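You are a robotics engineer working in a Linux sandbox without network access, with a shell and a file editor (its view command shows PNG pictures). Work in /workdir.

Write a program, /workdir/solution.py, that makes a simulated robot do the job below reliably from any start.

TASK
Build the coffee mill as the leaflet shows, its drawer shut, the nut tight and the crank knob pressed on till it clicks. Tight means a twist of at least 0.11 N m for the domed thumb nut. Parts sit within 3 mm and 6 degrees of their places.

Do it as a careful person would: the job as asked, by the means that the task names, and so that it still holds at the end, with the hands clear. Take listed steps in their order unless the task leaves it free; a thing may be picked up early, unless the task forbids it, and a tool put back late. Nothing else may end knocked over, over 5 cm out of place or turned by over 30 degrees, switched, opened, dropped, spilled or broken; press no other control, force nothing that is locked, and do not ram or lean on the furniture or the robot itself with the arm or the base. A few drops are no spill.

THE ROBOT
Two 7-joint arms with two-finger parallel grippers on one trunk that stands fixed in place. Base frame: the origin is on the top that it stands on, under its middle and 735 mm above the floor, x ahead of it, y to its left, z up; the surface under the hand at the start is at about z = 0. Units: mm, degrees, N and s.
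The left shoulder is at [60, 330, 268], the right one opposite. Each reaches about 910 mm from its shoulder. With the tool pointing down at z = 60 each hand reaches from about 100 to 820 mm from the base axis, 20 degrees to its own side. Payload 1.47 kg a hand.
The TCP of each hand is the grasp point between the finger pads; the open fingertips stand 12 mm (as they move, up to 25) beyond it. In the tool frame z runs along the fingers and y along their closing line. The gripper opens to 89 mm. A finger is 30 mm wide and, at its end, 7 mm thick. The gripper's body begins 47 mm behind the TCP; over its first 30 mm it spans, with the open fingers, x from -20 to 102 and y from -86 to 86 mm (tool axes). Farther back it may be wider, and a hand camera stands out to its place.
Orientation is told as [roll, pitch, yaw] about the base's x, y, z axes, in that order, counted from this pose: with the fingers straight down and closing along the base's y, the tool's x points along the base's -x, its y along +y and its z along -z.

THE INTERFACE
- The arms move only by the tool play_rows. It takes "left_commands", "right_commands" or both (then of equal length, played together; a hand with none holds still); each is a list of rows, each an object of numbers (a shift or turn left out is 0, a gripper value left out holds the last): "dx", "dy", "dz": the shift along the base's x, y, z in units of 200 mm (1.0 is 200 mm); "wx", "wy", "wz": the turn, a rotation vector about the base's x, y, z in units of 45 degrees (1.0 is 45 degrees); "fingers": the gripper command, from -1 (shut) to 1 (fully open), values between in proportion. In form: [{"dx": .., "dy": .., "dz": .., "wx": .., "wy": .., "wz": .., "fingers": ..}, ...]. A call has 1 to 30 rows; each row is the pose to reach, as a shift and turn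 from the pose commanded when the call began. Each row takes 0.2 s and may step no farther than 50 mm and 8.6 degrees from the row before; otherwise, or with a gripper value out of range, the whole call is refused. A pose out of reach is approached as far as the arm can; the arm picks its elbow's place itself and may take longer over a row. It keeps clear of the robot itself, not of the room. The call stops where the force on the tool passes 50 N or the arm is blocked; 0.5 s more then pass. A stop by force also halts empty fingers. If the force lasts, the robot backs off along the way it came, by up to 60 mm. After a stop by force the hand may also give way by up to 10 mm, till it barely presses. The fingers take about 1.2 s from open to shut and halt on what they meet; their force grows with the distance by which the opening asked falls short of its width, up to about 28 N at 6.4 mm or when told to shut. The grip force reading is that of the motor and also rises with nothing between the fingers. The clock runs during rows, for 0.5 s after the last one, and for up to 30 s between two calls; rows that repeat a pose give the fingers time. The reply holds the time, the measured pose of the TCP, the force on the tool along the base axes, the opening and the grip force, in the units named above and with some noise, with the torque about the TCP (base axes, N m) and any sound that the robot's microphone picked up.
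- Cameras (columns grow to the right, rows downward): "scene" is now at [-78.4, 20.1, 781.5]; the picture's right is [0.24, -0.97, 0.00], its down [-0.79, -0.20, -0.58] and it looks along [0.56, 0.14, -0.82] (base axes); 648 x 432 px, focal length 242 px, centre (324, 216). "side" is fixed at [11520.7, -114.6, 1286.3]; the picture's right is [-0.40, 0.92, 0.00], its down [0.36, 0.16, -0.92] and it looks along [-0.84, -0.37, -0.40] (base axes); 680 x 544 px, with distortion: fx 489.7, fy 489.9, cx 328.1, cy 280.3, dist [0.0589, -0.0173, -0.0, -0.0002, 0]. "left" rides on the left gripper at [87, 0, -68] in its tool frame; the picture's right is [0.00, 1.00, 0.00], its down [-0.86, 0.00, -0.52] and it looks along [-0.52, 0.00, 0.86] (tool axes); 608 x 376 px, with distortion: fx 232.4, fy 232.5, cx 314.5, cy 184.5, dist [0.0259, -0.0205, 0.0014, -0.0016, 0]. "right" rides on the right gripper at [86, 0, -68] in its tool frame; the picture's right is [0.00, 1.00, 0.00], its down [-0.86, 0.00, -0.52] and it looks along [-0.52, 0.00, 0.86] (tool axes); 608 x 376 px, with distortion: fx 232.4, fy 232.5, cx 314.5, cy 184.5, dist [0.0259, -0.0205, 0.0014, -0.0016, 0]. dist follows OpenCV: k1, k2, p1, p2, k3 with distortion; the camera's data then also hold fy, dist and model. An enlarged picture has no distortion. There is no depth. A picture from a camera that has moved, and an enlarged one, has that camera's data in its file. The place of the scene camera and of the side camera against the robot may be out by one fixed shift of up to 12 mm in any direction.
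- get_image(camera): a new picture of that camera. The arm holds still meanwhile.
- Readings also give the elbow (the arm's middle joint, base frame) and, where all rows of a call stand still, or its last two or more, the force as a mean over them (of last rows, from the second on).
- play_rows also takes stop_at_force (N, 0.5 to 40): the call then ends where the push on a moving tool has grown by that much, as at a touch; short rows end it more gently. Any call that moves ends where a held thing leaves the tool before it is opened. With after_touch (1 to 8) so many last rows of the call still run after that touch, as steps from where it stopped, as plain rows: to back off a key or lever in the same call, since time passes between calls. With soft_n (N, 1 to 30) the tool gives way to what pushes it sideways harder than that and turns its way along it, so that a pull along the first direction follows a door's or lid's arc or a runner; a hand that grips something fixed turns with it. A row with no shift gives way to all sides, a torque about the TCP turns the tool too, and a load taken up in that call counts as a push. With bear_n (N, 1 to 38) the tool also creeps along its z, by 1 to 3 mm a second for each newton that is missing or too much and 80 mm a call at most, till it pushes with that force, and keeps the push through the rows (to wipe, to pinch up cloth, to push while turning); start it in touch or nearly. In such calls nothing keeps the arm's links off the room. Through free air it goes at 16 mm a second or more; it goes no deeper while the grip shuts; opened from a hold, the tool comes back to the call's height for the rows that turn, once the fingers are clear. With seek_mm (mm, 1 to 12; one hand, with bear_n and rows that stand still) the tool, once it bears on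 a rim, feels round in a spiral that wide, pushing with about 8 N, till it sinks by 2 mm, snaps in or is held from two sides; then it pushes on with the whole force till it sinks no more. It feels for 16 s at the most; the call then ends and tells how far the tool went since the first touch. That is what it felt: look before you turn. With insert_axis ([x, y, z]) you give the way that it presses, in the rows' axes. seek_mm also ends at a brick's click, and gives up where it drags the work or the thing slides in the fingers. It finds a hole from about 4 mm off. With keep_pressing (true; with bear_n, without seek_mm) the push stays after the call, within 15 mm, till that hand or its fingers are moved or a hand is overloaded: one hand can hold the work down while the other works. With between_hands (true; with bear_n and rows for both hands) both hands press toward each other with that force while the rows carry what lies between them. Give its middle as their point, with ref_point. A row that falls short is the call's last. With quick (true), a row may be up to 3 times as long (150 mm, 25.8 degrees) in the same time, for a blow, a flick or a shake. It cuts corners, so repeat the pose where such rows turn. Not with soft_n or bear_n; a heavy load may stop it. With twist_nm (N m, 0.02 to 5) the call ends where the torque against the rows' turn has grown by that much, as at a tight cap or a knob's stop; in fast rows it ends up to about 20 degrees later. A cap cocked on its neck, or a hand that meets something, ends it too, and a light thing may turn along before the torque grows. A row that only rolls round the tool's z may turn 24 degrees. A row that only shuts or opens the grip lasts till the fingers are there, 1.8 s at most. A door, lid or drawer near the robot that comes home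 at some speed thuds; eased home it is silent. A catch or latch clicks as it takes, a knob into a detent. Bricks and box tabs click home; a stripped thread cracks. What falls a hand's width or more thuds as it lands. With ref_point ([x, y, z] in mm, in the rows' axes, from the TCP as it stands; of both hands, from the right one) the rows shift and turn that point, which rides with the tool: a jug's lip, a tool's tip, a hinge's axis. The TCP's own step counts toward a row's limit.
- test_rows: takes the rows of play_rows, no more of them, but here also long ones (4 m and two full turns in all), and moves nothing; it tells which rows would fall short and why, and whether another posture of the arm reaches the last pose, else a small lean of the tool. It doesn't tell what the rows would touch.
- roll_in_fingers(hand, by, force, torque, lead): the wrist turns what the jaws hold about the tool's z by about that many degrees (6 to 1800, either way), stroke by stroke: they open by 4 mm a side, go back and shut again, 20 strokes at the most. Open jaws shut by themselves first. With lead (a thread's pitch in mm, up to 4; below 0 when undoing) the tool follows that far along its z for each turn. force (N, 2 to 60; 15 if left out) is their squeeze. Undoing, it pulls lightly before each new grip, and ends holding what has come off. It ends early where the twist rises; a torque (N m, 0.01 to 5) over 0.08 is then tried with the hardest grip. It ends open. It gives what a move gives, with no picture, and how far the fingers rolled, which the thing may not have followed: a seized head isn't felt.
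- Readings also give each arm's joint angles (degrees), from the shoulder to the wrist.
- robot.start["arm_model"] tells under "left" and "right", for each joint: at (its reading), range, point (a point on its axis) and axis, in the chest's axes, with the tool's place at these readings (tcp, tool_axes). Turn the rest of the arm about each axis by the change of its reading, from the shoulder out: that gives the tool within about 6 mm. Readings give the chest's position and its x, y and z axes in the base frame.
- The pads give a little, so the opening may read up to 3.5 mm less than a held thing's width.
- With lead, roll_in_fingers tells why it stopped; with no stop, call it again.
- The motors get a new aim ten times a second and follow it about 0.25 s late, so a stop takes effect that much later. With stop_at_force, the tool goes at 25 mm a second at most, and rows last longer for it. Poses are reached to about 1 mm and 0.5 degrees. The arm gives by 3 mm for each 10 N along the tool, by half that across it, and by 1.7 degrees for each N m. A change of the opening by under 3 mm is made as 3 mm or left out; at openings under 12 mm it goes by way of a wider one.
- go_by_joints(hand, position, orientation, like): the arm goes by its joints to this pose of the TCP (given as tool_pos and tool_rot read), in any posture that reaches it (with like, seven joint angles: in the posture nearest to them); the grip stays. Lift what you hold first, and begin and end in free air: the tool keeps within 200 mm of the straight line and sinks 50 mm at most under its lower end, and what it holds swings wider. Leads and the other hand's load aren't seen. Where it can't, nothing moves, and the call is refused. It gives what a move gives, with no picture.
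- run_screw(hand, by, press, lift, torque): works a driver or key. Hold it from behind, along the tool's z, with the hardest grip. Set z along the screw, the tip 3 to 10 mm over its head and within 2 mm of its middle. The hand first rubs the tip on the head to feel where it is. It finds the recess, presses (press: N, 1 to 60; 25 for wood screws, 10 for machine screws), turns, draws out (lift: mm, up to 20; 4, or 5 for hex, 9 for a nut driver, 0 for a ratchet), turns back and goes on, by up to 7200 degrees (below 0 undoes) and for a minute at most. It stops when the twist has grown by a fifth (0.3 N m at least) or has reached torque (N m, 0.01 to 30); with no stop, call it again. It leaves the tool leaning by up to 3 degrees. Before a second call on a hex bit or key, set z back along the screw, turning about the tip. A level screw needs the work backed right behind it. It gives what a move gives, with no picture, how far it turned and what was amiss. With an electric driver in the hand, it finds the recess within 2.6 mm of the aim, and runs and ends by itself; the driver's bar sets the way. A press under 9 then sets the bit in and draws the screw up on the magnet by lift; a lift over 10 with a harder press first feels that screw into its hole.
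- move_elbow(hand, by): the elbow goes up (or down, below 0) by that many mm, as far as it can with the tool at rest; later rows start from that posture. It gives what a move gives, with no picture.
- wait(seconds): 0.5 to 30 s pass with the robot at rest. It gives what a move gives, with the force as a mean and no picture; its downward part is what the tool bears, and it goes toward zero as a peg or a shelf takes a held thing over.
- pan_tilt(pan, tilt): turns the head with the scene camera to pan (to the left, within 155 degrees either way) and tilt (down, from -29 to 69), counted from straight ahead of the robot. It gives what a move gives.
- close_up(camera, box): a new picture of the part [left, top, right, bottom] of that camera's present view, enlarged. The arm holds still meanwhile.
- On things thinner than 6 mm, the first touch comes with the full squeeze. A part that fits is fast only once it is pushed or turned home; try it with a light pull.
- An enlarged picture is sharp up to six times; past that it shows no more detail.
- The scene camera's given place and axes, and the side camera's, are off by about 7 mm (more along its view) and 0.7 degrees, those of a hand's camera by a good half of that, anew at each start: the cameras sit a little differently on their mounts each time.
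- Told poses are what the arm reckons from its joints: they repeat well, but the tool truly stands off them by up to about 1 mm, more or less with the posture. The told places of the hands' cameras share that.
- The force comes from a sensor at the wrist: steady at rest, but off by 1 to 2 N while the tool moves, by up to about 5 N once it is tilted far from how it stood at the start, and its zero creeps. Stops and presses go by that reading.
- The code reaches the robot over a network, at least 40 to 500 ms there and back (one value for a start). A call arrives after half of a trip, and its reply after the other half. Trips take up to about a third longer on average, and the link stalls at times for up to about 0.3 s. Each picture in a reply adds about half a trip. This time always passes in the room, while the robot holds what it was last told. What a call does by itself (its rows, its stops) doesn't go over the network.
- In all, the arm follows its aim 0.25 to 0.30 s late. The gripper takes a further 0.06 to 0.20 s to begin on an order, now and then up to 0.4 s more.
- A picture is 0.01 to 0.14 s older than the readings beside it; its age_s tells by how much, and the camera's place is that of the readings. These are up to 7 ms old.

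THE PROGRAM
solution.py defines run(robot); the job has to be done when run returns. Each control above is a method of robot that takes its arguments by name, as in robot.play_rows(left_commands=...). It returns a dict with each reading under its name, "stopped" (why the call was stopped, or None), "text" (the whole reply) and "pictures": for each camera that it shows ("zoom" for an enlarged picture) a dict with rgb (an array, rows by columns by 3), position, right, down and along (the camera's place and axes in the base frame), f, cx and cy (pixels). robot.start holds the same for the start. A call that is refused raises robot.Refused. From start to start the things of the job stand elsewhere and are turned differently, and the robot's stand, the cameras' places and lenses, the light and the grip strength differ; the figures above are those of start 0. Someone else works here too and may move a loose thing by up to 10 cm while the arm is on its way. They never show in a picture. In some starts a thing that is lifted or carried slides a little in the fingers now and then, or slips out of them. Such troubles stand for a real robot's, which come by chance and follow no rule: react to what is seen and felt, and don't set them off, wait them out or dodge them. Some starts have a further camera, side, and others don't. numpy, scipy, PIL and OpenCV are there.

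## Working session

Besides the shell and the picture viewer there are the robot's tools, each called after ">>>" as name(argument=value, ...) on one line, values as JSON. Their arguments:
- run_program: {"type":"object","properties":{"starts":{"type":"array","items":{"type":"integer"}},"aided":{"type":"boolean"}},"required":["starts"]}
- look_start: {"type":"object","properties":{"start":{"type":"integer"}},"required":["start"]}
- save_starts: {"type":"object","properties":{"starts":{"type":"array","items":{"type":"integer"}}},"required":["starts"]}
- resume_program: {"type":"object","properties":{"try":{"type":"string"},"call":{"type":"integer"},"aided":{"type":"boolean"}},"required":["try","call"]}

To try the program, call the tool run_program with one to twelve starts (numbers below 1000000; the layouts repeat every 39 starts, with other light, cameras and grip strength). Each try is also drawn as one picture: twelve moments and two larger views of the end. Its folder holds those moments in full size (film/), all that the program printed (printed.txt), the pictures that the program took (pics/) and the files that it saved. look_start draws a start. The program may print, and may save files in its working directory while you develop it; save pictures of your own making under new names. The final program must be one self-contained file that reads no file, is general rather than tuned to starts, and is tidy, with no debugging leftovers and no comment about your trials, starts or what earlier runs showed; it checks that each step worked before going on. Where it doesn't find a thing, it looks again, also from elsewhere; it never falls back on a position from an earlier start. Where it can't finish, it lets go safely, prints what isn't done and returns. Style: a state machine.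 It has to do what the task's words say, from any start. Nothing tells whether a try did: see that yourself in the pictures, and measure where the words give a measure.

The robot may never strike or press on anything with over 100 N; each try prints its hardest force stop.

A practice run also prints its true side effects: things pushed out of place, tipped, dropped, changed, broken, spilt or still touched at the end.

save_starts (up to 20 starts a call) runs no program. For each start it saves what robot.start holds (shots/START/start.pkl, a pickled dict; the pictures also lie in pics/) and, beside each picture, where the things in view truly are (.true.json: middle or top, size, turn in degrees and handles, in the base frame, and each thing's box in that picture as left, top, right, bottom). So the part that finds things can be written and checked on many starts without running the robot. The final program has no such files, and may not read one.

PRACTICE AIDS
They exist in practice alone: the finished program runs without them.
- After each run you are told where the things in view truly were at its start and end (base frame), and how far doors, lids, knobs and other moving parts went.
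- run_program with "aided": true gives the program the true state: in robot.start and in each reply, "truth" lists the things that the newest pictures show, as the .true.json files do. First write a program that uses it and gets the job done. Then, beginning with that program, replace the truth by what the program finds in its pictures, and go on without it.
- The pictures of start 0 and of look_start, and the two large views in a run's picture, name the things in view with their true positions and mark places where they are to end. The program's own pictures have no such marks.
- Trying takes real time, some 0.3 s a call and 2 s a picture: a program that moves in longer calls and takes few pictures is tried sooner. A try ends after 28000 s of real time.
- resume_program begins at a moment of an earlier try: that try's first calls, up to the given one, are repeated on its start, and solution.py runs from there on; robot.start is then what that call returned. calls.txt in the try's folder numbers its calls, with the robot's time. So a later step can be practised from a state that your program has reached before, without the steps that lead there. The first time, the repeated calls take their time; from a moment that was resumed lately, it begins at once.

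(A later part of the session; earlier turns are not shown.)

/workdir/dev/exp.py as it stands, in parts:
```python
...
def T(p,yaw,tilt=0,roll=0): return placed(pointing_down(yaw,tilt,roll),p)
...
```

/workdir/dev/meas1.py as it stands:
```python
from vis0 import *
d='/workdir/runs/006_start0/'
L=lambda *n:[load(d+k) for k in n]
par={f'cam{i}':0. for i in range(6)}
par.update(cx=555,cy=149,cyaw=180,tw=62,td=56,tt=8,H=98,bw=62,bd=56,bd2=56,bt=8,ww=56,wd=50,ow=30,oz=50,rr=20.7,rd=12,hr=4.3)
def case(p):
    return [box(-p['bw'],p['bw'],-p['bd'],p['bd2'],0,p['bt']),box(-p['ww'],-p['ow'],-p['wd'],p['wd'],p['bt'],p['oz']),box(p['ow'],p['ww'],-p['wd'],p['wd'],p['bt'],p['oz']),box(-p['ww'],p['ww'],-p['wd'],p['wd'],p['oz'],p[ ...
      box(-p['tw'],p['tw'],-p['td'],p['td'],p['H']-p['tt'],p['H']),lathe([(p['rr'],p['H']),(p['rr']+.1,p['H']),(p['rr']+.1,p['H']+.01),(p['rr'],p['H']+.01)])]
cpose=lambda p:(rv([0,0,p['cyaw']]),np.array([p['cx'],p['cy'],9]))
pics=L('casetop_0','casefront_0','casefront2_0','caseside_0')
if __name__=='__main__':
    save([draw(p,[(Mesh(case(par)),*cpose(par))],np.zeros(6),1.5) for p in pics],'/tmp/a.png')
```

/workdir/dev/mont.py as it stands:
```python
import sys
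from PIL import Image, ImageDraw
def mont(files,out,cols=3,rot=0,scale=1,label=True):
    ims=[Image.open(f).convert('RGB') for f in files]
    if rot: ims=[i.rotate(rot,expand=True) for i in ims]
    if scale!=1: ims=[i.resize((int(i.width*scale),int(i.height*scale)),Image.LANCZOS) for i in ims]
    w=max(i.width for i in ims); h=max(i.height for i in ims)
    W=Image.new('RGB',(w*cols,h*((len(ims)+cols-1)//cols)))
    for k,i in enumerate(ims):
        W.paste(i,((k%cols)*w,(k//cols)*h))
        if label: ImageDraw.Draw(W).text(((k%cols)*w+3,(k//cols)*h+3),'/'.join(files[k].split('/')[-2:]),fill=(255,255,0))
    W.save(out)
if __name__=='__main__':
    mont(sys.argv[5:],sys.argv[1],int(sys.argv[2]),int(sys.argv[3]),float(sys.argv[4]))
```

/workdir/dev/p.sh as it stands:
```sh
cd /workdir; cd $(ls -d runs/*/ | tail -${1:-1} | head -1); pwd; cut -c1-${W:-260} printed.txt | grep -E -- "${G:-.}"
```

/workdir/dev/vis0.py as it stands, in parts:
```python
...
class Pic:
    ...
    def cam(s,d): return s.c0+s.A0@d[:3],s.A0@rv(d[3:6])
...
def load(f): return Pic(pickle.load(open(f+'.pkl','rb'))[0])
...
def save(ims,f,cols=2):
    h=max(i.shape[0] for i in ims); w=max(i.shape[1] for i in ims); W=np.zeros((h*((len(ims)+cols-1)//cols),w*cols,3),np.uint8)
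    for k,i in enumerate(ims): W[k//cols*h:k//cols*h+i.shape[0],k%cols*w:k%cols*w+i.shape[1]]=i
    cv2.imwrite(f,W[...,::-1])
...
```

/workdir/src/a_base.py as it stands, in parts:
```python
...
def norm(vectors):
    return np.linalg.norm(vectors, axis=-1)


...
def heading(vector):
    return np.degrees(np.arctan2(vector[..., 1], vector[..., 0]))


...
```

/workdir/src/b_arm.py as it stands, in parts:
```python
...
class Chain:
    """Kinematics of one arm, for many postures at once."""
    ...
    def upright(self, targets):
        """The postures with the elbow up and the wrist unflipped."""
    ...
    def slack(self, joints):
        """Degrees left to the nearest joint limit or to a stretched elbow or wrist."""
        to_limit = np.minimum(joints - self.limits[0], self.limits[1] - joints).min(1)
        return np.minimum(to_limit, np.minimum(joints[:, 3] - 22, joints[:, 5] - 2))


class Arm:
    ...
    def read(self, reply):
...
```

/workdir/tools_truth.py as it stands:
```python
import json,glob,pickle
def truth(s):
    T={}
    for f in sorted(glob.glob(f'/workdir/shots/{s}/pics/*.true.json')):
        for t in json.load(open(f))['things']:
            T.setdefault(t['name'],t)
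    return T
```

>>> resume_program(try="016_start0", call=49, aided=true)

```text
start 0: the program ran to its end; ended at 217 s after 62 calls; force stops 0; side effects: none; picture: runs/017_start0/film.png
truly, at the start (base frame, mm): grounds drawer middle [578.0, 355.0, 34.0], turned -90.0 degrees; mill spindle middle [715.0, 108.0, 73.0], turned 180.0 degrees; cone burr middle [745.0, 62.0, 22.0], turned -176.0 degrees; ring burr middle [863.0, 302.0, 24.0], turned -93.0 degrees; bean hopper middle [385.0, 108.0, 31.0], turned 180.0 degrees; copper hopper lid middle [244.0, 122.0, 21.0], turned -94.0 degrees; setting ring middle [183.0, 219.0, 13.0], turned 13.0 degrees; mill crank middle [228.0, 336.0, 22.0], turned 139.0 degrees; domed thumb nut middle [657.0, 290.0, 19.0], turned 46.0 degrees; wooden crank knob middle [484.0, 296.0, 21.0], turned -92.0 degrees; coffee mill leaflet middle [555.0, -63.0, 142.0], turned 180.0 degrees; inlaid mill case middle [555.0, 152.0, 58.0], turned 180.0 degrees; coffee mill board middle [555.0, 108.0, 14.0], turned 180.0 degrees
truly, at the end (base frame, mm): grounds drawer middle [555.0, 171.0, 44.0], turned -180.0 degrees; mill spindle middle [555.0, 153.0, 133.0], turned 180.0 degrees; cone burr middle [556.0, 152.0, 103.0], turned 179.0 degrees; ring burr middle [556.0, 152.0, 102.0], turned 164.0 degrees; bean hopper middle [385.0, 108.0, 31.0], turned 180.0 degrees; copper hopper lid middle [244.0, 122.0, 21.0], turned -94.0 degrees; setting ring middle [183.0, 219.0, 13.0], turned 13.0 degrees; mill crank middle [228.0, 336.0, 22.0], turned 139.0 degrees; domed thumb nut middle [657.0, 290.0, 19.0], turned 46.0 degrees; wooden crank knob middle [484.0, 296.0, 21.0], turned -92.0 degrees; inlaid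 mill case middle [555.0, 152.0, 58.0], turned -180.0 degrees; coffee mill board middle [555.0, 108.0, 14.0], turned -180.0 degrees; coffee mill leaflet middle [555.0, -63.0, 142.0], turned 180.0 degrees
gap 20.3 
   TRUE cone burr [556.0, 152.0, 123.0] yaw -180.0 tilt 0 [111.0, 136.0]
   TRUE mill spindle [555.0, 153.0, 133.0] yaw 180.0 tilt 0 [71.0, 196.0]
43 play_  t 185.4 [556.0, 152.1, 151.0] [0.0, 0.0, -179.9] F [0.1, -0.2, 0.2] M [0.03, 0.01, 0.01] gap 44.9 
44 play_  t 187.0 [555.1, 152.1, 249.8] [0.0, -0.1, -179.9] F [0.0, -0.4, -0.2] M [0.05, 0.01, 0.01] gap 44.9 
   TRUE cone burr [556.0, 152.0, 103.0] yaw 179.0 tilt 0 [90.0, 115.0]
   TRUE mill spindle [555.0, 153.0, 133.0] yaw 180.0 tilt 0 [71.0, 196.0]
--- ring burr
46 play_  t 188.8 [555.3, 152.0, 259.8] [0.0, 0.0, -179.9] F [0.1, -0.4, 0.1] M [0.05, 0.01, 0.0] gap 44.9 
47 go_by  t 190.6 [650.0, 356.5, 260.3] [0.1, 0.0, -179.9] F [0.2, -0.2, 0.4] M [0.02, 0.03, 0.01] gap 44.9 
48 play_  t 193.1 [650.7, 355.8, 89.3] [0.0, 0.0, -179.9] F [0.2, -0.1, 0.3] M [0.02, 0.03, 0.0] gap 64.7 
49 play_  t 194.9 [649.9, 354.2, 88.0] [0.0, -0.1, -180.0] F [0.2, -0.3, 0.3] M [0.04, 0.02, 0.0] gap 64.7 
50 play_  t 197.4 [649.5, 355.2, 53.4] [0.0, -0.1, -180.0] F [0.3, -0.3, 0.2] M [0.04, 0.05, 0.0] gap 64.7 
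51 play_  t 199.3 [649.7, 355.0, 53.2] [0.0, 0.0, -180.0] F [0.1, -0.1, 0.1] M [0.01, 0.01, 0.0] gap 64.7 
52 play_  t 201.6 [649.8, 355.2, 53.3] [0.0, 0.0, -179.9] F [0.2, -0.2, 0.2] M [0.03, 0.03, 0.0] gap 39.4 
53 play_  t 202.7 [648.5, 354.4, 81.8] [0.0, -0.2, -180.0] F [-0.3, 0.3, -1.3] M [-0.05, -0.04, 0.0] gap 39.4 
   TRUE ring burr [650.0, 355.0, 54.0] yaw 168.0 tilt 180 [39.0, 69.0]
55 play_  t 206.2 [555.5, 152.1, 259.5] [-0.1, 0.0, -179.9] F [0.3, -0.1, -1.5] M [0.02, 0.06, 0.0] gap 39.4 
56 play_  t 207.7 [555.1, 152.0, 174.0] [0.0, -0.1, -179.9] F [-0.3, -0.5, -1.8] M [0.07, -0.02, 0.0] gap 39.4 
57 play_  t 209.7 [554.7, 151.7, 174.5] [0.0, 0.0, -179.9] F [0.0, -0.3, -1.0] M [0.05, 0.01, 0.0] gap 39.4 
58 play_ down t 212.4 [555.7, 151.8, 149.6] [0.0, 0.0, -179.9] F [0.2, -0.4, -1.1] M [0.04, 0.02, 0.0] gap 39.4 
   TRUE ring burr [555.0, 152.0, 120.0] yaw 168.0 tilt 180 [105.0, 135.0]
   TRUE mill spindle [555.0, 153.0, 133.0] yaw 180.0 tilt 0 [71.0, 196.0]
60 play_  t 214.9 [555.6, 151.8, 149.4] [0.0, 0.0, -179.9] F [0.0, -0.4, 0.2] M [0.05, 0.01, 0.01] gap 59.7 
61 play_  t 216.4 [555.0, 152.0, 254.8] [0.0, -0.1, -179.9] F [0.3, -0.3, 0.0] M [0.04, 0.05, 0.0] gap 59.7 
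   TRUE ring burr [556.0, 152.0, 102.0] yaw 164.0 tilt 180 [87.0, 117.0]
   TRUE cone burr [556.0, 152.0, 103.0] yaw 179.0 tilt 0 [90.0, 115.0]
   TRUE mill spindle [555.0, 153.0, 133.0] yaw 180.0 tilt 0 [71.0, 196.0]
```

```bash
cd /workdir; G='TRUE|---|TOUCH|insert|push|down|Error|wait|click|sound|left the' bash dev/p.sh
```

```text
/workdir/runs/017_start0
--- ring burr nearer
11 play_  t 123.1 [641.8, 356.0, 37.2] [0.1, 45.1, 175.1] F [0.2, 0.3, 0.6] M [-0.03, 0.1, -0.04] gap 39.8 TOUCH
   TRUE ring burr [649.0, 355.0, 24.0] yaw 168.0 tilt 180 [9.0, 39.0]
--- spindle
25 play_ insert t 151.0 [556.0, 151.5, 180.7] [0.1, 0.1, -89.9] F [0.0, 0.0, 0.4] M [0.01, 0.06, 0.01] gap 10.1 TOUCH
   TRUE mill spindle [556.0, 153.0, 133.0] yaw 180.0 tilt 0 [71.0, 196.0]
   TRUE inlaid mill case [555.0, 152.0, 58.0] yaw -180.0 tilt 0 [9.0, 107.0]
--- cone
   TRUE cone burr [420.0, 260.0, 51.0] yaw -180.0 tilt 0 [39.0, 64.0]
41 play_ down t 183.1 [555.9, 152.2, 150.8] [0.0, 0.0, -179.9] F [0.0, -0.4, -0.5] M [0.06, 0.0, 0.0] gap 20.3 
   TRUE cone burr [556.0, 152.0, 123.0] yaw -180.0 tilt 0 [111.0, 136.0]
   TRUE mill spindle [555.0, 153.0, 133.0] yaw 180.0 tilt 0 [71.0, 196.0]
   TRUE cone burr [556.0, 152.0, 103.0] yaw 179.0 tilt 0 [90.0, 115.0]
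   TRUE mill spindle [555.0, 153.0, 133.0] yaw 180.0 tilt 0 [71.0, 196.0]
--- ring burr
   TRUE ring burr [650.0, 355.0, 54.0] yaw 168.0 tilt 180 [39.0, 69.0]
58 play_ down t 212.4 [555.7, 151.8, 149.6] [0.0, 0.0, -179.9] F [0.2, -0.4, -1.1] M [0.04, 0.02, 0.0] gap 39.4 
   TRUE ring burr [555.0, 152.0, 120.0] yaw 168.0 tilt 180 [105.0, 135.0]
   TRUE mill spindle [555.0, 153.0, 133.0] yaw 180.0 tilt 0 [71.0, 196.0]
   TRUE ring burr [556.0, 152.0, 102.0] yaw 164.0 tilt 180 [87.0, 117.0]
   TRUE cone burr [556.0, 152.0, 103.0] yaw 179.0 tilt 0 [90.0, 115.0]
   TRUE mill spindle [555.0, 153.0, 133.0] yaw 180.0 tilt 0 [71.0, 196.0]
```

```bash
cd /workdir; ls runs/016_start0 runs/016_start0/film runs/015_start0/film; python - <<'EOF'
from tools_truth import truth
import collections
C=collections.defaultdict(collections.Counter)
for s in range(40):
    for k,t in truth(s).items(): C[k][t['tilt']]+=1
for k,v in C.items(): print(k,dict(v))
EOF
```

```text
runs/015_start0/film:
00_0s.png
01_14s.png
02_20s.png
03_31s.png
04_39s.png
05_52s.png
06_57s.png
07_69s.png
08_77s.png
09_87s.png
10_93s.png
11_99s.png

runs/016_start0:
calls.txt
film
film.png
printed.txt
solution.py

runs/016_start0/film:
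00_41s.png
01_46s.png
02_52s.png
03_57s.png
04_64s.png
05_69s.png
06_77s.png
07_82s.png
08_87s.png
09_93s.png
10_99s.png
11_101s.png
grounds drawer {0: 40}
mill spindle {0: 40}
cone burr {0: 40}
ring burr {0: 40}
bean hopper {0: 40}
copper hopper lid {0: 40}
setting ring {0: 39}
mill crank {0: 31, 5: 2, 10: 1, 32: 2, 29: 1, 6: 1, 9: 2}
domed thumb nut {0: 40}
wooden crank knob {77: 39, 76: 1}
coffee mill leaflet {0: 40}
inlaid mill case {0: 40}
coffee mill board {0: 39}
```

View /workdir/runs/016_start0/film.png

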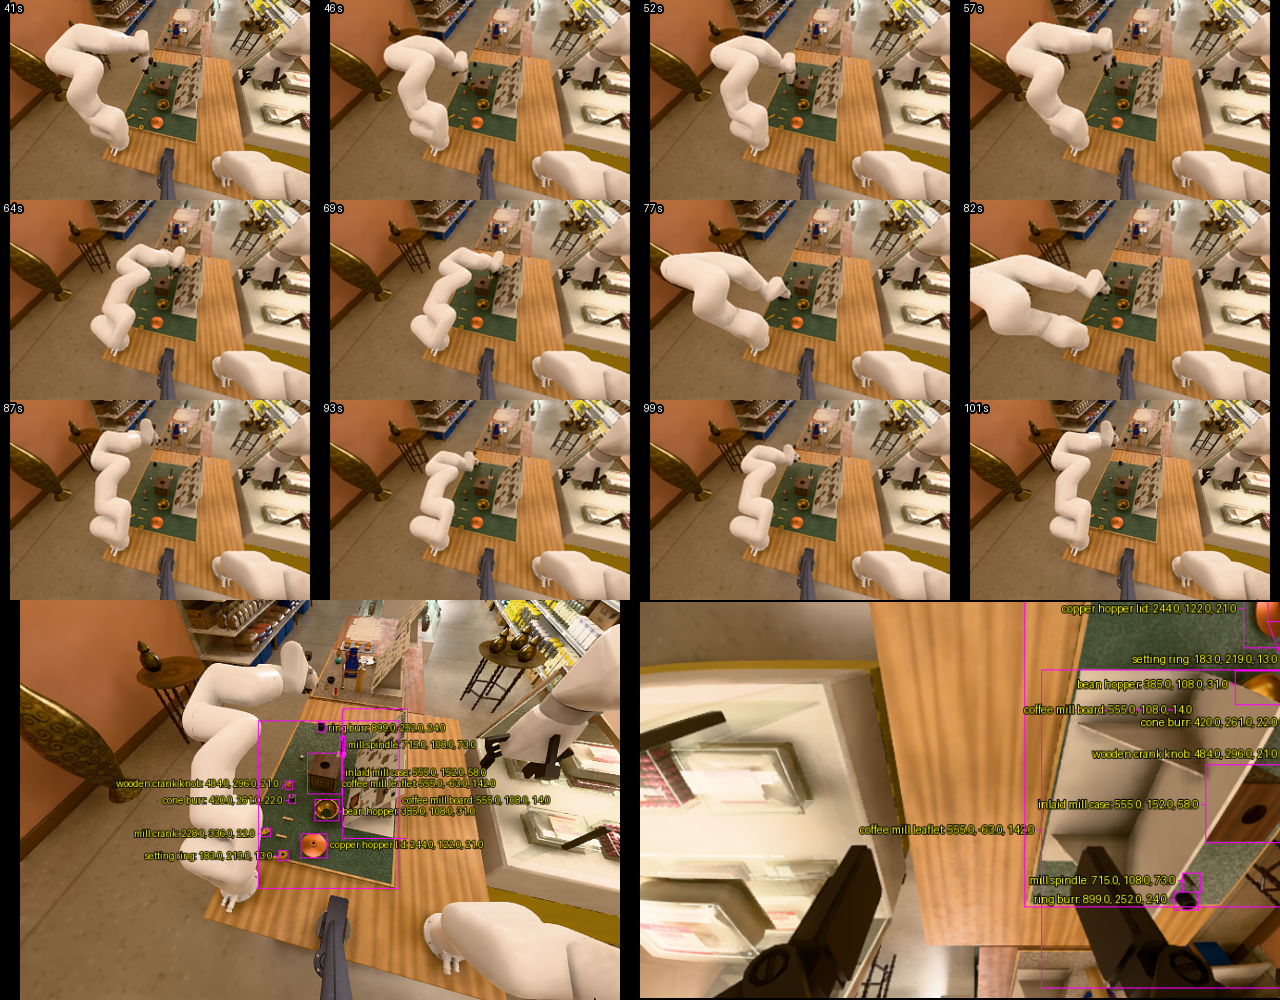

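```bash
cd /workdir; diff runs/015_start0/calls.txt runs/016_start0/calls.txt; diff runs/016_start0/calls.txt runs/017_start0/calls.txt | head -5; tail -3 runs/017_start0/calls.txt; python dev/mont.py /tmp/a.png 3 180 1 $(for n in sp_rel cone_held cone_over cone_down cone_done rb_held rb_down rb_done; do echo runs/017_start0/$n.png; done) runs/015_start0/after.png
```

```text
48c48,49
< 48 99.2 s play_rows
---
> 48 99.0 s play_rows
> 49 101.0 s play_rows
49a50,111
> 50 103.3 s play_rows
> 51 104.4 s play_rows
> 52 105.8 s go_by_joints
> 53 108.5 s play_rows
109 214.9 s play_rows
110 216.4 s play_rows
111 216.8 s close_up
```

View /tmp/a.png

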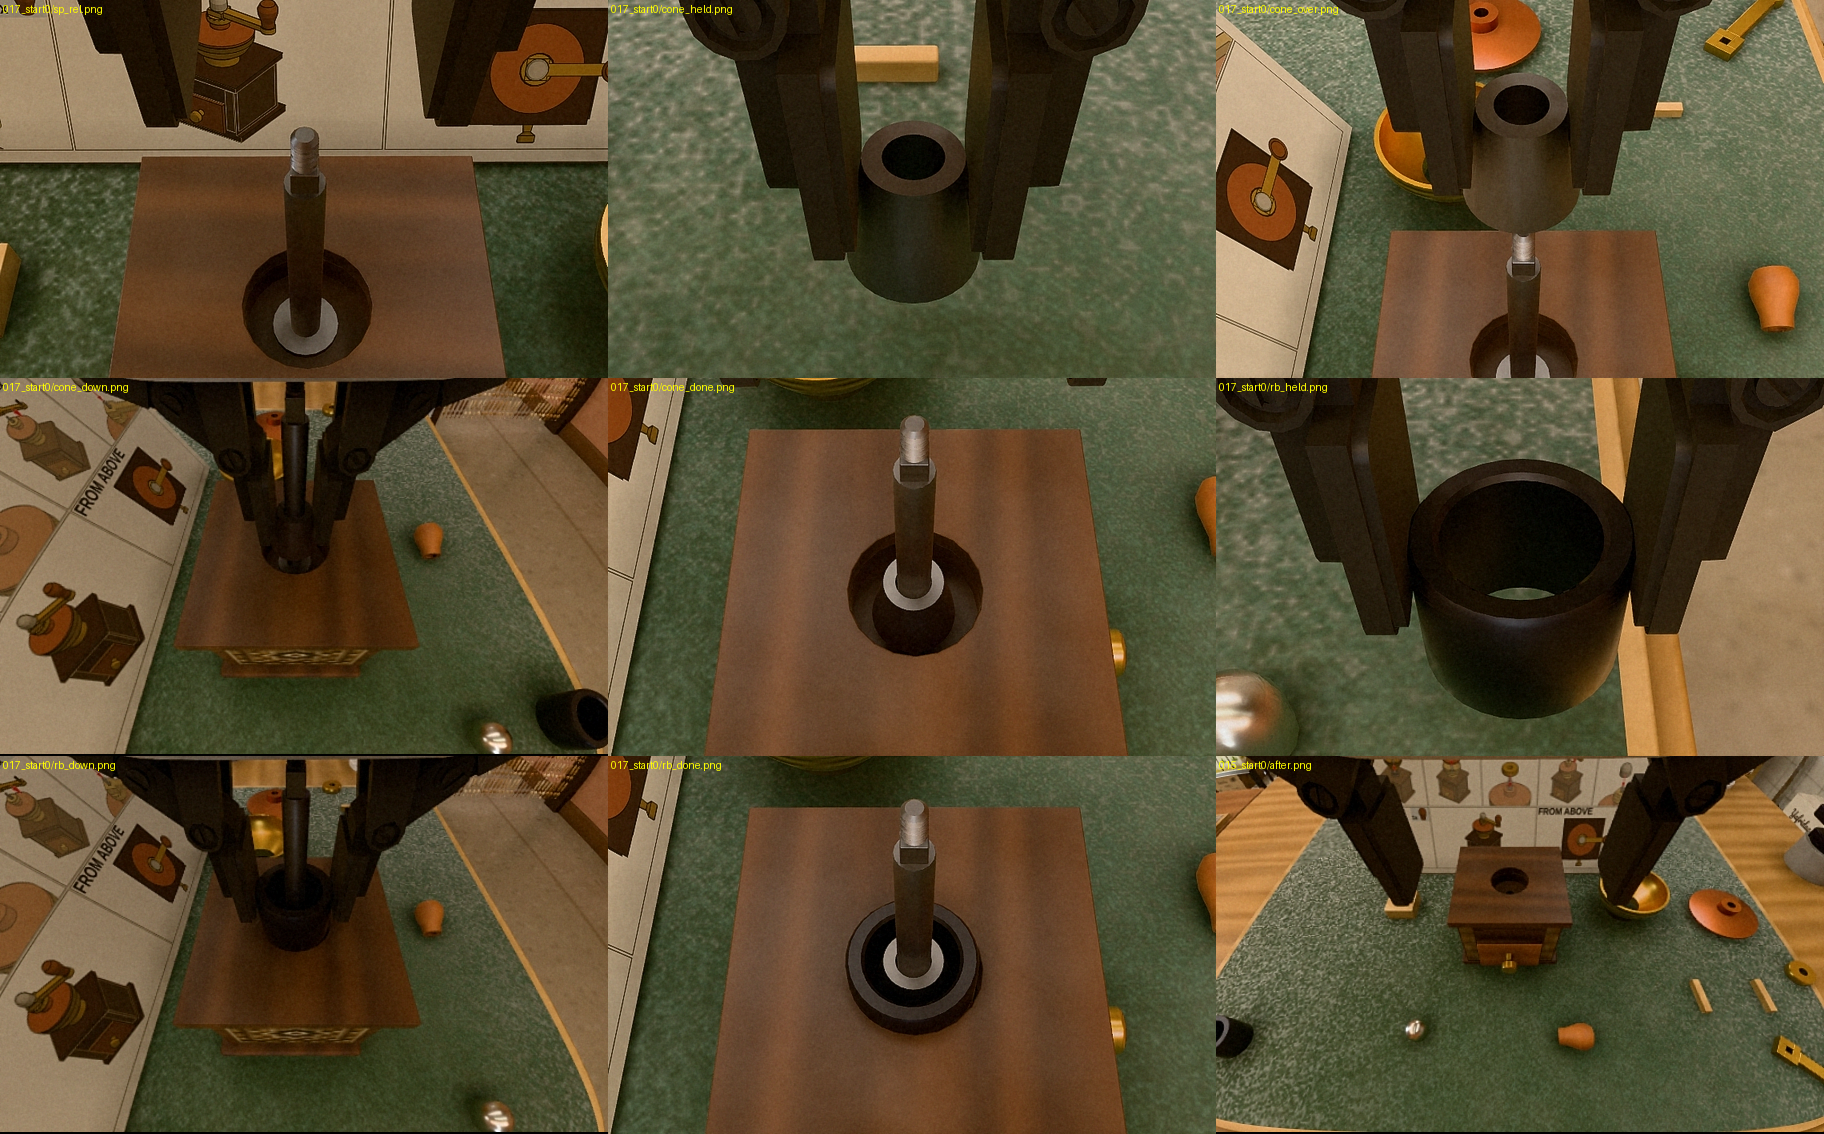

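```bash
cd /workdir; cat dev/meas2.py | head -60; python - <<'EOF'
import pickle
print({k:round(v,2) for k,v in pickle.load(open('/workdir/dev/par2.pkl','rb')).items()})
from PIL import Image
import numpy as np
im=Image.open('/workdir/runs/006_start0/hopper_0.png').rotate(180).resize((1520,945),Image.LANCZOS)
Image.fromarray((255*(np.array(im)/255.)**0.6).astype('uint8')).save('/tmp/a.png')
EOF
```

```text
from meas1 import *
def ring(r,z,at=(0,0)): return lathe([(r,z),(r+.02,z),(r+.02,z+.02),(r,z+.02)],at=at)
par.update(cy=152,td=59,bd=56,bd2=59,wd=53,hx=385,hy=108,hR=45.5,hRi=42.5,hH=44,hRn=20.7,hHn=10,lx=244,ly=122,lR=45,lz=6,lb=12,lh=5.5,lH=24,sx=715,sy=108,sw=20,sh=16,rx=183,ry=219,rR=16,rh=5.6,rH=8.5,bx=863,by=302,bR=19.5,bi=14.3,bH=30,ox=745,oy=62,oR=9,oi=5.4,oH=25)
at=lambda a,b:(lambda p:(np.eye(3),np.array([p[a],p[b],9])))
objs=[(lambda p:[ring(p['hR'],p['hH']),ring(p['hRi'],p['hH'])],at('hx','hy'),L('hopper_0','hopper2_0')),
(lambda p:[ring(p['lb'],p['lH']),ring(p['lh'],p['lH'])],at('lx','ly'),L('lid_0','lid2_0')),
(lambda p:[ring(p['lR'],p['lz'])],at('lx','ly'),L('lid_0','lid2_0')),
(lambda p:[box(-p['sw'],p['sw'],-p['sw'],p['sw'],0,p['sh'])],at('sx','sy'),L('spindle_0','spindle2_0','casetop_0')),
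(case,cpose,pics)]
cams=[f'cam{i}' for i in range(6)]
par=bundle(par,cams+['cx','cy','hx','hy','lx','ly','sx','sy'],objs,(30,24,18,14,10))
fr=cams+['cx','cy','cyaw','hx','hy','lx','ly','sx','sy','tw','td','tt','H','bw','bd','bd2','bt','ww','wd','ow','oz','rr','hR','hRi','hH','lR','lz','lb','lh','lH','sw','sh']
par=bundle(par,fr,objs,(14,10,8,6,4,3,3),prior={k:0.02 for k in fr})
pickle.dump(par,open('par.pkl','wb'))
cam=np.array([par[k] for k in cams])
save([draw(p,[(Mesh(b(par)),*po(par))],cam,1) for b,po,ps in objs for p in ps],'/tmp/a.png',3)
{'cam0': np.float64(0.72), 'cam1': np.float64(0.82), 'cam2': np.float64(-0.64), 'cam3': np.float64(-0.4), 'cam4': np.float64(-0.07), 'cam5': np.float64(0.24), 'cx': np.float64(555.54), 'cy': np.float64(152.11), 'cyaw': np.float64(179.92), 'tw': np.float64(59.87), 'td': np.float64(57.98), 'tt': np.float64(7.77), 'H': np.float64(97.66), 'bw': np.float64(60.62), 'bd': np.float64(50.66), 'bd2': np.float64(58.65), 'bt': np.float64(9.98), 'ww': np.float64(53.79), 'wd': np.float64(51.96), 'ow': np.float64(30.24), 'oz': np.float64(55.72), 'rr': np.float64(20.66), 'rd': 12, 'hr': np.float64(4.1), 'hx': np.float64(385.41), 'hy': np.float64(106.84), 'hR': np.float64(45.85), 'hRi': np.float64(42.7), 'hH': 44, 'hRn': np.float64(20.88), 'hHn': np.float64(13.22), 'lx': np.float64(244.47), 'ly': np.float64(120.49), 'lR': np.float64(46.39), 'lz': np.float64(8.63), 'lb': np.float64(13.12), 'lh': np.float64(5.61), 'lH': np.float64(23.74), 'sx': np.float64(715.6), 'sy': np.float64(106.83), 'sw': np.float64(20.05), 'sh': 18, 'rx': np.float64(183.11), 'ry': np.float64(217.92), 'rR': np.float64(16.14), 'rh': np.float64(5.6), 'rH': np.float64(7.96), 'bx': np.float64(863.36), 'by': np.float64(301.34), 'bR': np.float64(19.36), 'bi': np.float64(14.19), 'bH':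 np.float64(30.71), 'ox': np.float64(745.81), 'oy': np.float64(60.83), 'oR': np.float64(9.08), 'oi': np.float64(5.49), 'oH': np.float64(24.98), 'rf': 20.7, 'rz': np.float64(97.91), 'dx': np.float64(544.73), 'dy': np.float64(353.77), 'dyaw': np.float64(-89.79), 'dw': np.float64(29.35), 'dl': np.float64(94.18), 'dh': np.float64(43.14), 'dt': np.float64(3.49), 'fw': np.float64(35.69), 'ft': np.float64(5.82), 'fh': np.float64(49.39), 'kz': np.float64(24.89), 'ks': np.float64(4.19), 'k1': np.float64(14.1), 'k2': np.float64(18.25), 'k3': np.float64(25.64), 'kr': np.float64(8.81), 'ta': np.float64(0.01), 'tb': np.float64(0.02), 'cr': np.float64(11.03), 'cz': np.float64(20.82), 'sr': np.float64(4.99), 's1': np.float64(109.08), 's2': np.float64(116.88), 's3': np.float64(127.03), 'q': np.float64(3.11), 'tr': np.float64(1.99), 'oB': np.float64(13.56), 'bi2': 15, 'hRo': np.float64(25.09), 'hHn2': np.float64(11.45), 'h1r': np.float64(34.75), 'h1z': 25, 'h2r': np.float64(39.91), 'h2z': 35, 'lz0': np.float64(5.56), 'lbz': np.float64(14.71), 'kx': np.float64(257.58), 'ky': np.float64(309.89), 'kyaw': np.float64(139.12), 'ka': np.float64(10.89), 'kb': np.float64(3.8), 'kH': np.float64(7.93), 'kL': np.float64(78.18), 'kw': np.float64(5.7), 'kz0': 0, 'kz1': np.float64(7.98), 'kR': np.float64(9.97), 'kp': np.float64(3.46), 'kP': np.float64(25.03), 'nx': np.float64(657.57), 'ny': np.float64(288.51), 'nR': np.float64(11.07), 'n1': np.float64(11.98), 'n2r': np.float64(9.55), 'n3r': np.float64(5.29), 'nH': np.float64(20.0), 'wx': np.float64(483.81), 'wy': np.float64(295.52), 'wz': np.float64(20.54), 'wyaw': np.float64(177.09), 'wt': np.float64(77.39), 'w0': np.float64(8.65), 'w1z': np.float64(5.59), 'w2': np.float64(13.13), 'w2z': np.float64(19.54), 'w3': np.float64(13.58), 'w3z': np.float64(26.19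), 'w4': np.float64(10.1), 'w4z': np.float64(33.34), 'wH': np.float64(36.84)}
```

View /tmp/a.png

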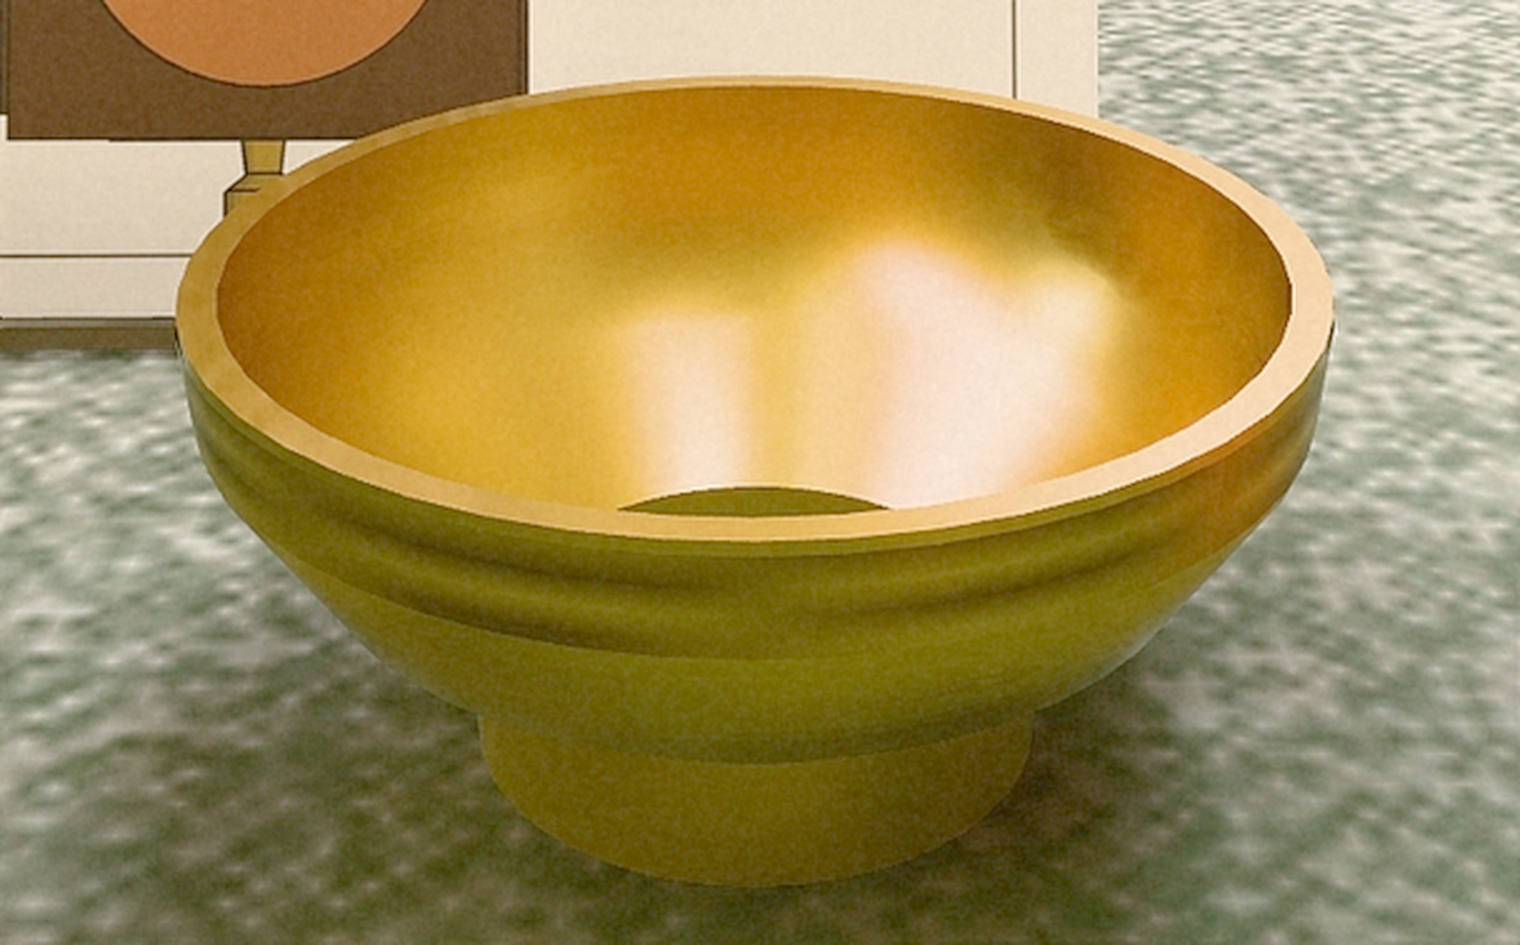

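```bash
cd /workdir/dev; cat > meas4.py <<'EOF'
from vis0 import *
par=pickle.load(open('par2.pkl','rb')); cam=np.array([par[f'cam{i}'] for i in range(6)])
pic=load('/workdir/runs/006_start0/hopper_0'); c,A=pic.cam(cam)
def ray(u,v):
    u=608-u/2.5; v=378-v/2.5
    d=A@np.array([(u-pic.cc[0])/pic.f,(v-pic.cc[1])/pic.f,1]); return d/np.linalg.norm(d)
o=np.array([par['hx'],par['hy'],9])
def curve(u,v):
    d=ray(u,v); t=np.arange(40,260,.05); P=c+t[:,None]*d-o
    return np.hypot(P[:,0],P[:,1]),P[:,2]
zs=np.arange(0,46,2.)
print('z      ',zs)
for u,v in [(178,330),(190,400),(200,455),(225,505),(280,570),(330,625),(390,668),(440,697),(478,713),(1333,330),(1318,420),(1305,470),(1280,505),(1220,570),(1160,630),(1090,680),(1035,712)]:
    r,z=curve(u,v); print((u,v),np.interp(zs,z[::-1],r[::-1]).round(1)[5:])
for u,v in [(755,541),(755,555),(755,659),(755,763),(755,885),(755,487)]:
    r,z=curve(u,v); print('mid',(u,v),np.interp(zs,z[::-1],r[::-1]).round(1))
EOF
python meas4.py | tr -d '\n' | sed -e 's/\]/]\n/g' -e 's/  */ /g'
```

```text
z [ 0. 2. 4. 6. 8. 10. 12. 14. 16. 18. 20. 22. 24. 26. 28. 30. 32. 34. 36. 38. 40. 42. 44.]
(178, 330) [81.5 81.5 79.1 75.5 72. 68.5 65.2 62.1 59.1 56.4 53.9 51.6 49.7 48.1 46.8 46. 45.6 45.7]
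(190, 400) [71.8 68.6 65.6 62.6 59.8 57.2 54.8 52.5 50.6 48.9 47.5 46.4 45.7 45.4 45.5 45.9 46.7 47.9]
(200, 455) [62.3 59.7 57.2 54.8 52.7 50.8 49.1 47.7 46.6 45.8 45.3 45.2 45.4 45.9 46.8 48. 49.4 51.2]
(225, 505) [53.9 51.8 49.9 48.2 46.8 45.6 44.7 44.1 43.8 43.8 44.1 44.8 45.7 46.9 48.4 50.1 52.1 54.2]
(280, 570) [43.5 42.3 41.3 40.6 40.1 40. 40.2 40.7 41.5 42.5 43.8 45.3 47.1 49. 51.1 53.3 55.7 58.1]
(330, 625) [36.9 36.5 36.5 36.7 37.2 38. 39.1 40.3 41.9 43.6 45.5 47.5 49.7 52. 54.3 56.8 59.4 62. ]
(390, 668) [32. 32.4 33.2 34.2 35.5 37. 38.7 40.5 42.5 44.7 47. 49.3 51.8 54.3 56.8 59.5 62.1 64.9]
(440, 697) [29.2 30.3 31.6 33.2 34.9 36.8 38.9 41.1 43.4 45.8 48.2 50.8 53.3 56. 58.6 61.3 64. 66.8]
(478, 713) [27.5 29. 30.6 32.5 34.5 36.7 39. 41.4 43.8 46.3 48.9 51.5 54.1 56.8 59.5 62.3 65. 67.8]
(1333, 330) [81.5 81.5 78.2 74.6 71.1 67.8 64.5 61.5 58.6 55.9 53.5 51.3 49.4 47.9 46.8 46.1 45.8 46. ]
(1318, 420) [67.5 64.5 61.7 59.1 56.6 54.2 52.1 50.3 48.7 47.4 46.4 45.8 45.5 45.6 46.1 46.9 48. 49.4]
(1305, 470) [59.2 56.8 54.5 52.4 50.6 48.9 47.5 46.4 45.6 45.2 45. 45.2 45.7 46.5 47.6 49. 50.6 52.5]
(1280, 505) [53. 50.9 49.1 47.5 46.1 45. 44.1 43.6 43.4 43.5 43.9 44.6 45.7 46.9 48.5 50.2 52.2 54.4]
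(1220, 570) [42.3 41.2 40.2 39.6 39.3 39.3 39.5 40.1 41. 42.1 43.5 45.1 46.9 48.9 51. 53.3 55.7 58.2]
(1160, 630) [35. 34.8 34.9 35.4 36.1 37. 38.3 39.7 41.4 43.3 45.3 47.4 49.7 52. 54.5 57.1 59.7 62.3]
(1090, 680) [30. 30.8 31.8 33.2 34.7 36.5 38.4 40.5 42.7 45. 47.4 49.8 52.4 54.9 57.6 60.3 63. 65.7]
(1035, 712) [27.7 29.2 30.9 32.7 34.8 36.9 39.2 41.5 44. 46.5 49. 51.6 54.3 57. 59.7 62.4 65.2 67.9]
mid (755, 541) [29.8 26.3 22.8 19.3 15.8 12.4 8.9 5.4 1.9 1.6 5. 8.5 12. 15.5 19. 22.5 25.9 29.4 32.9 36.4 39.9 43.3 46.8]
mid (755, 555) [27. 23.5 20.1 16.7 13.2 9.8 6.4 2.9 0.5 3.9 7.4 10.8 14.2 17.7 21.1 24.5 28. 31.4 34.8 38.3 41.7 45.1 48.6]
mid (755, 659) [ 7.9 4.8 1.7 1.4 4.5 7.7 10.8 13.9 17. 20.1 23.2 26.3 29.4 32.5 35.7 38.8 41.9 45. 48.1 51.2 54.3 57.4 60.5]
mid (755, 763) [ 8.6 11.4 14.3 17.1 19.9 22.8 25.6 28.4 31.3 34.1 36.9 39.8 42.6 45.4 48.3 51.1 53.9 56.8 59.6 62.4 65.3 68.1 70.9]
mid (755, 885) [25.4 27.9 30.5 33. 35.6 38.1 40.7 43.2 45.8 48.3 50.9 53.4 56. 58.5 61.1 63.6 66.2 68.7 71.3 73.8 76.4 78.9 81.5]
mid (755, 487) [41.1 37.4 33.8 30.1 26.4 22.8 19.1 15.4 11.7 8.1 4.4 0.7 3. 6.6 10.3 14. 17.7 21.3 25. 28.7 32.3 36. 39.7]
```

```bash
cd /workdir; ls runs/007_start0/*.png; python dev/mont.py /tmp/a.png 3 0 1 $(for n in y270_g0 y270_g26 y270_g60 y270_g89 y180_g26 y180_g89_w; do echo runs/007_start0/$n.png; done); cat runs/007_start0/solution.py
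```

```text
runs/007_start0/film.png
runs/007_start0/full.png
runs/007_start0/own0.png
runs/007_start0/own10.png
runs/007_start0/own26.png
runs/007_start0/own40.png
runs/007_start0/own60.png
runs/007_start0/own89.png
runs/007_start0/y180_g26.png
runs/007_start0/y180_g26_w.png
runs/007_start0/y180_g89.png
runs/007_start0/y180_g89_w.png
runs/007_start0/y270_g0.png
runs/007_start0/y270_g0_w.png
runs/007_start0/y270_g10.png
runs/007_start0/y270_g10_w.png
runs/007_start0/y270_g26.png
runs/007_start0/y270_g26_w.png
runs/007_start0/y270_g40.png
runs/007_start0/y270_g40_w.png
runs/007_start0/y270_g60.png
runs/007_start0/y270_g60_w.png
runs/007_start0/y270_g89.png
runs/007_start0/y270_g89_w.png
runs/007_start0/y90_g26.png
runs/007_start0/y90_g26_w.png
runs/007_start0/y90_g89.png
runs/007_start0/y90_g89_w.png
import sys; sys.path.insert(0,'/workdir/dev')
from lib import *
def run(robot):
    D=Dev(robot)
    # right hand is shown to the left camera
    D.move('left',[400,400,400]); D.move('right',[400,-300,450])
    D.joints('right',[330,-60,400],down(180))
    tgt=np.array([330,-60,430])
    p,R=D.look('left',tgt,300,-90,75,16); print(p)
    D.joints('left',p,R)
    D.pic('left',name='full')
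    for yaw in (180,270,90):
        if yaw==90: D.move('right',[330,-60,400],down(180))
        D.move('right',[330,-60,400],down(yaw))
        for g in ((89,60,40,26,10,0) if yaw==270 else (89,26)):
            D.grip('right',g)
            D.zoom_at('left',[330,-60,460],230,f'y{yaw}_g{g}_w')
            D.zoom_at('left',[330,-60,405],85,f'y{yaw}_g{g}')
    for g in (89,60,40,26,10,0):
        D.grip('right',g); D.pic('right',name=f'own{g}')
```

View /tmp/a.png

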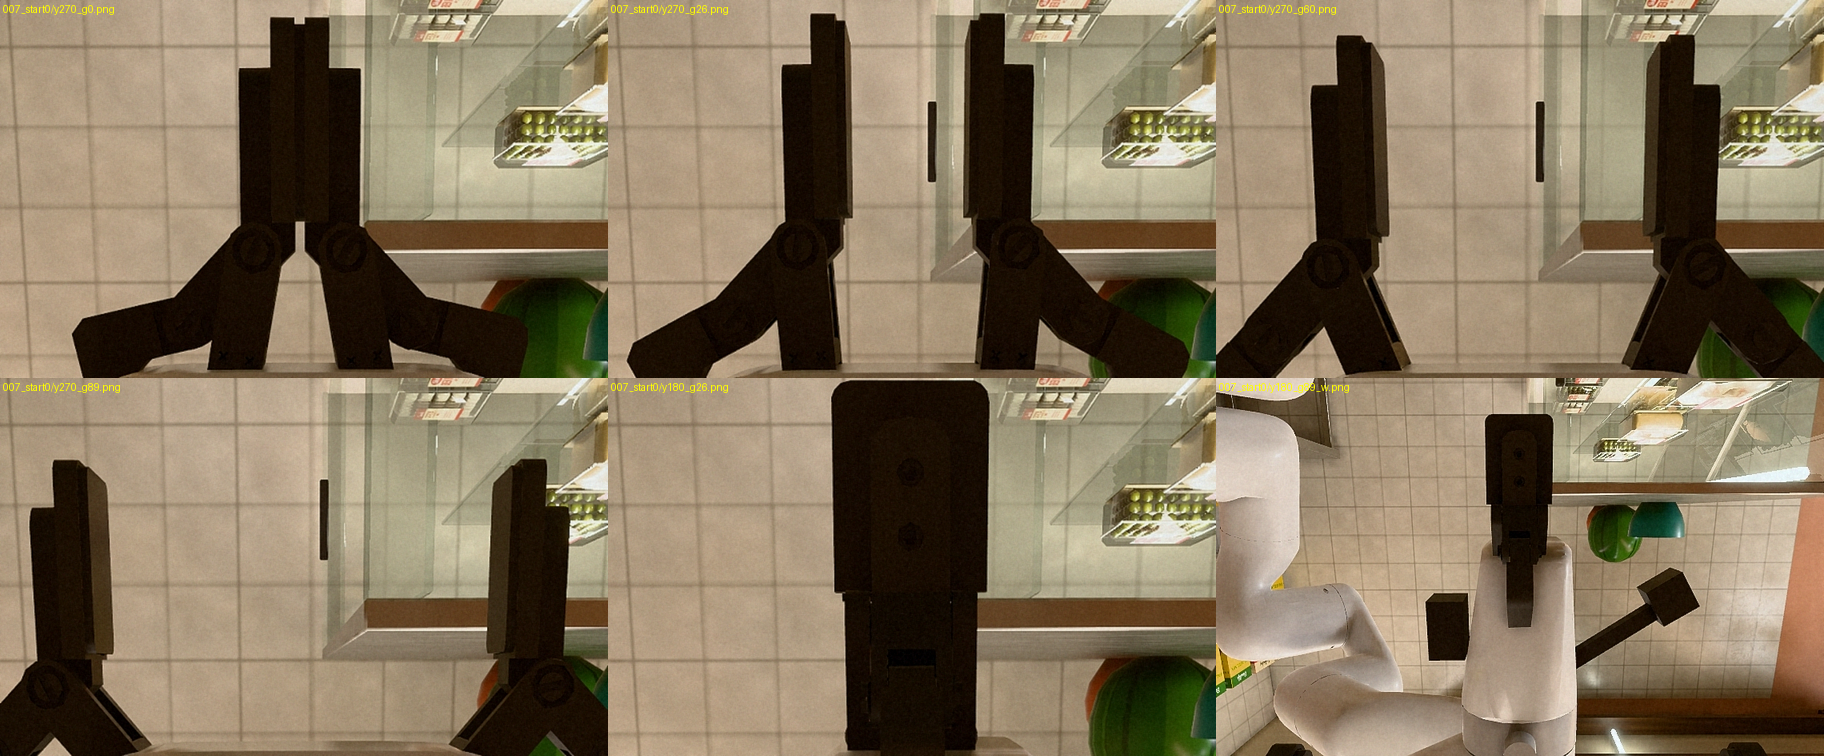

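```bash
cd /workdir; cat > /tmp/t.py <<'EOF'
exec(open('/workdir/dev/exp.py').read())
d=pickle.load(open('/workdir/shots/0/start.pkl','rb')); C=Chain(d['arm_model']['left'],np.array(d['chest position']))
for p in ([183,218,35],[183,218,120],[244.5,120.5,50],[257.6,309.9,35],[484,295,35],[477,152,225]):
  az=heading(np.array(p)-C.shoulder)
  for dy in (0,45,90,135):
    out=[]
    for tilt,roll in((0,0),(20,0),(35,0),(-20,0),(-35,0),(0,20),(0,-20)):
        q,ok=C.upright(T(p,az+180+dy,tilt,roll)[None]); out.append((tilt,roll,int(C.slack(q)[0]) if ok[0] else None))
    print(p,dy,out)
EOF
python /tmp/t.py
```

```text
[183, 218, 35] 0 [(0, 0, None), (20, 0, 9), (35, 0, 21), (-20, 0, None), (-35, 0, None), (0, 20, None), (0, -20, None)]
[183, 218, 35] 45 [(0, 0, None), (20, 0, 5), (35, 0, 17), (-20, 0, None), (-35, 0, None), (0, 20, None), (0, -20, 5)]
[183, 218, 35] 90 [(0, 0, None), (20, 0, None), (35, 0, 4), (-20, 0, None), (-35, 0, 4), (0, 20, None), (0, -20, 9)]
[183, 218, 35] 135 [(0, 0, None), (20, 0, None), (35, 0, None), (-20, 0, 5), (-35, 0, 7), (0, 20, None), (0, -20, 5)]
[183, 218, 120] 0 [(0, 0, 0), (20, 0, 14), (35, 0, 25), (-20, 0, None), (-35, 0, None), (0, 20, 2), (0, -20, 2)]
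[183, 218, 120] 45 [(0, 0, 0), (20, 0, 11), (35, 0, 20), (-20, 0, None), (-35, 0, None), (0, 20, None), (0, -20, 11)]
[183, 218, 120] 90 [(0, 0, 0), (20, 0, 2), (35, 0, 7), (-20, 0, 2), (-35, 0, 7), (0, 20, None), (0, -20, 14)]
[183, 218, 120] 135 [(0, 0, 0), (20, 0, None), (35, 0, None), (-20, 0, 11), (-35, 0, 12), (0, 20, None), (0, -20, 11)]
[244.5, 120.5, 50] 0 [(0, 0, 13), (20, 0, 31), (35, 0, 44), (-20, 0, None), (-35, 0, None), (0, 20, 17), (0, -20, 17)]
[244.5, 120.5, 50] 45 [(0, 0, 13), (20, 0, 27), (35, 0, 38), (-20, 0, 7), (-35, 0, 7), (0, 20, 7), (0, -20, 27)]
[244.5, 120.5, 50] 90 [(0, 0, 13), (20, 0, 17), (35, 0, 23), (-20, 0, 17), (-35, 0, 23), (0, 20, None), (0, -20, 31)]
[244.5, 120.5, 50] 135 [(0, 0, 13), (20, 0, 7), (35, 0, 7), (-20, 0, 19), (-35, 0, 12), (0, 20, 0), (0, -20, 27)]
[257.6, 309.9, 35] 0 [(0, 0, None), (20, 0, 15), (35, 0, 28), (-20, 0, None), (-35, 0, None), (0, 20, 2), (0, -20, 2)]
[257.6, 309.9, 35] 45 [(0, 0, None), (20, 0, 11), (35, 0, 23), (-20, 0, None), (-35, 0, None), (0, 20, None), (0, -20, 11)]
[257.6, 309.9, 35] 90 [(0, 0, None), (20, 0, 2), (35, 0, 10), (-20, 0, 2), (-35, 0, 10), (0, 20, None), (0, -20, 15)]
[257.6, 309.9, 35] 135 [(0, 0, None), (20, 0, None), (35, 0, None), (-20, 0, 11), (-35, 0, 8), (0, 20, None), (0, -20, 11)]
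[484, 295, 35] 0 [(0, 0, 27), (20, 0, 56), (35, 0, 76), (-20, 0, -5), (-35, 0, -35), (0, 20, 35), (0, -20, 35)]
[484, 295, 35] 45 [(0, 0, 27), (20, 0, 50), (35, 0, 68), (-20, 0, 15), (-35, 0, 24), (0, 20, 15), (0, -20, 50)]
[484, 295, 35] 90 [(0, 0, 27), (20, 0, 35), (35, 0, 48), (-20, 0, 35), (-35, 0, 34), (0, 20, -5), (0, -20, 56)]
[484, 295, 35] 135 [(0, 0, 27), (20, 0, 15), (35, 0, 24), (-20, 0, 22), (-35, 0, 17), (0, 20, 0), (0, -20, 50)]
[477, 152, 225] 0 [(0, 0, 60), (20, 0, 76), (35, 0, 58), (-20, 0, 32), (-35, 0, 9), (0, 20, 61), (0, -20, 61)]
[477, 152, 225] 45 [(0, 0, 60), (20, 0, 76), (35, 0, 70), (-20, 0, 44), (-35, 0, 39), (0, 20, 44), (0, -20, 76)]
[477, 152, 225] 90 [(0, 0, 60), (20, 0, 61), (35, 0, 63), (-20, 0, 61), (-35, 0, 54), (0, 20, 32), (0, -20, 76)]
[477, 152, 225] 135 [(0, 0, 40), (20, 0, 44), (35, 0, 39), (-20, 0, 30), (-35, 0, 26), (0, 20, 20), (0, -20, 49)]
```

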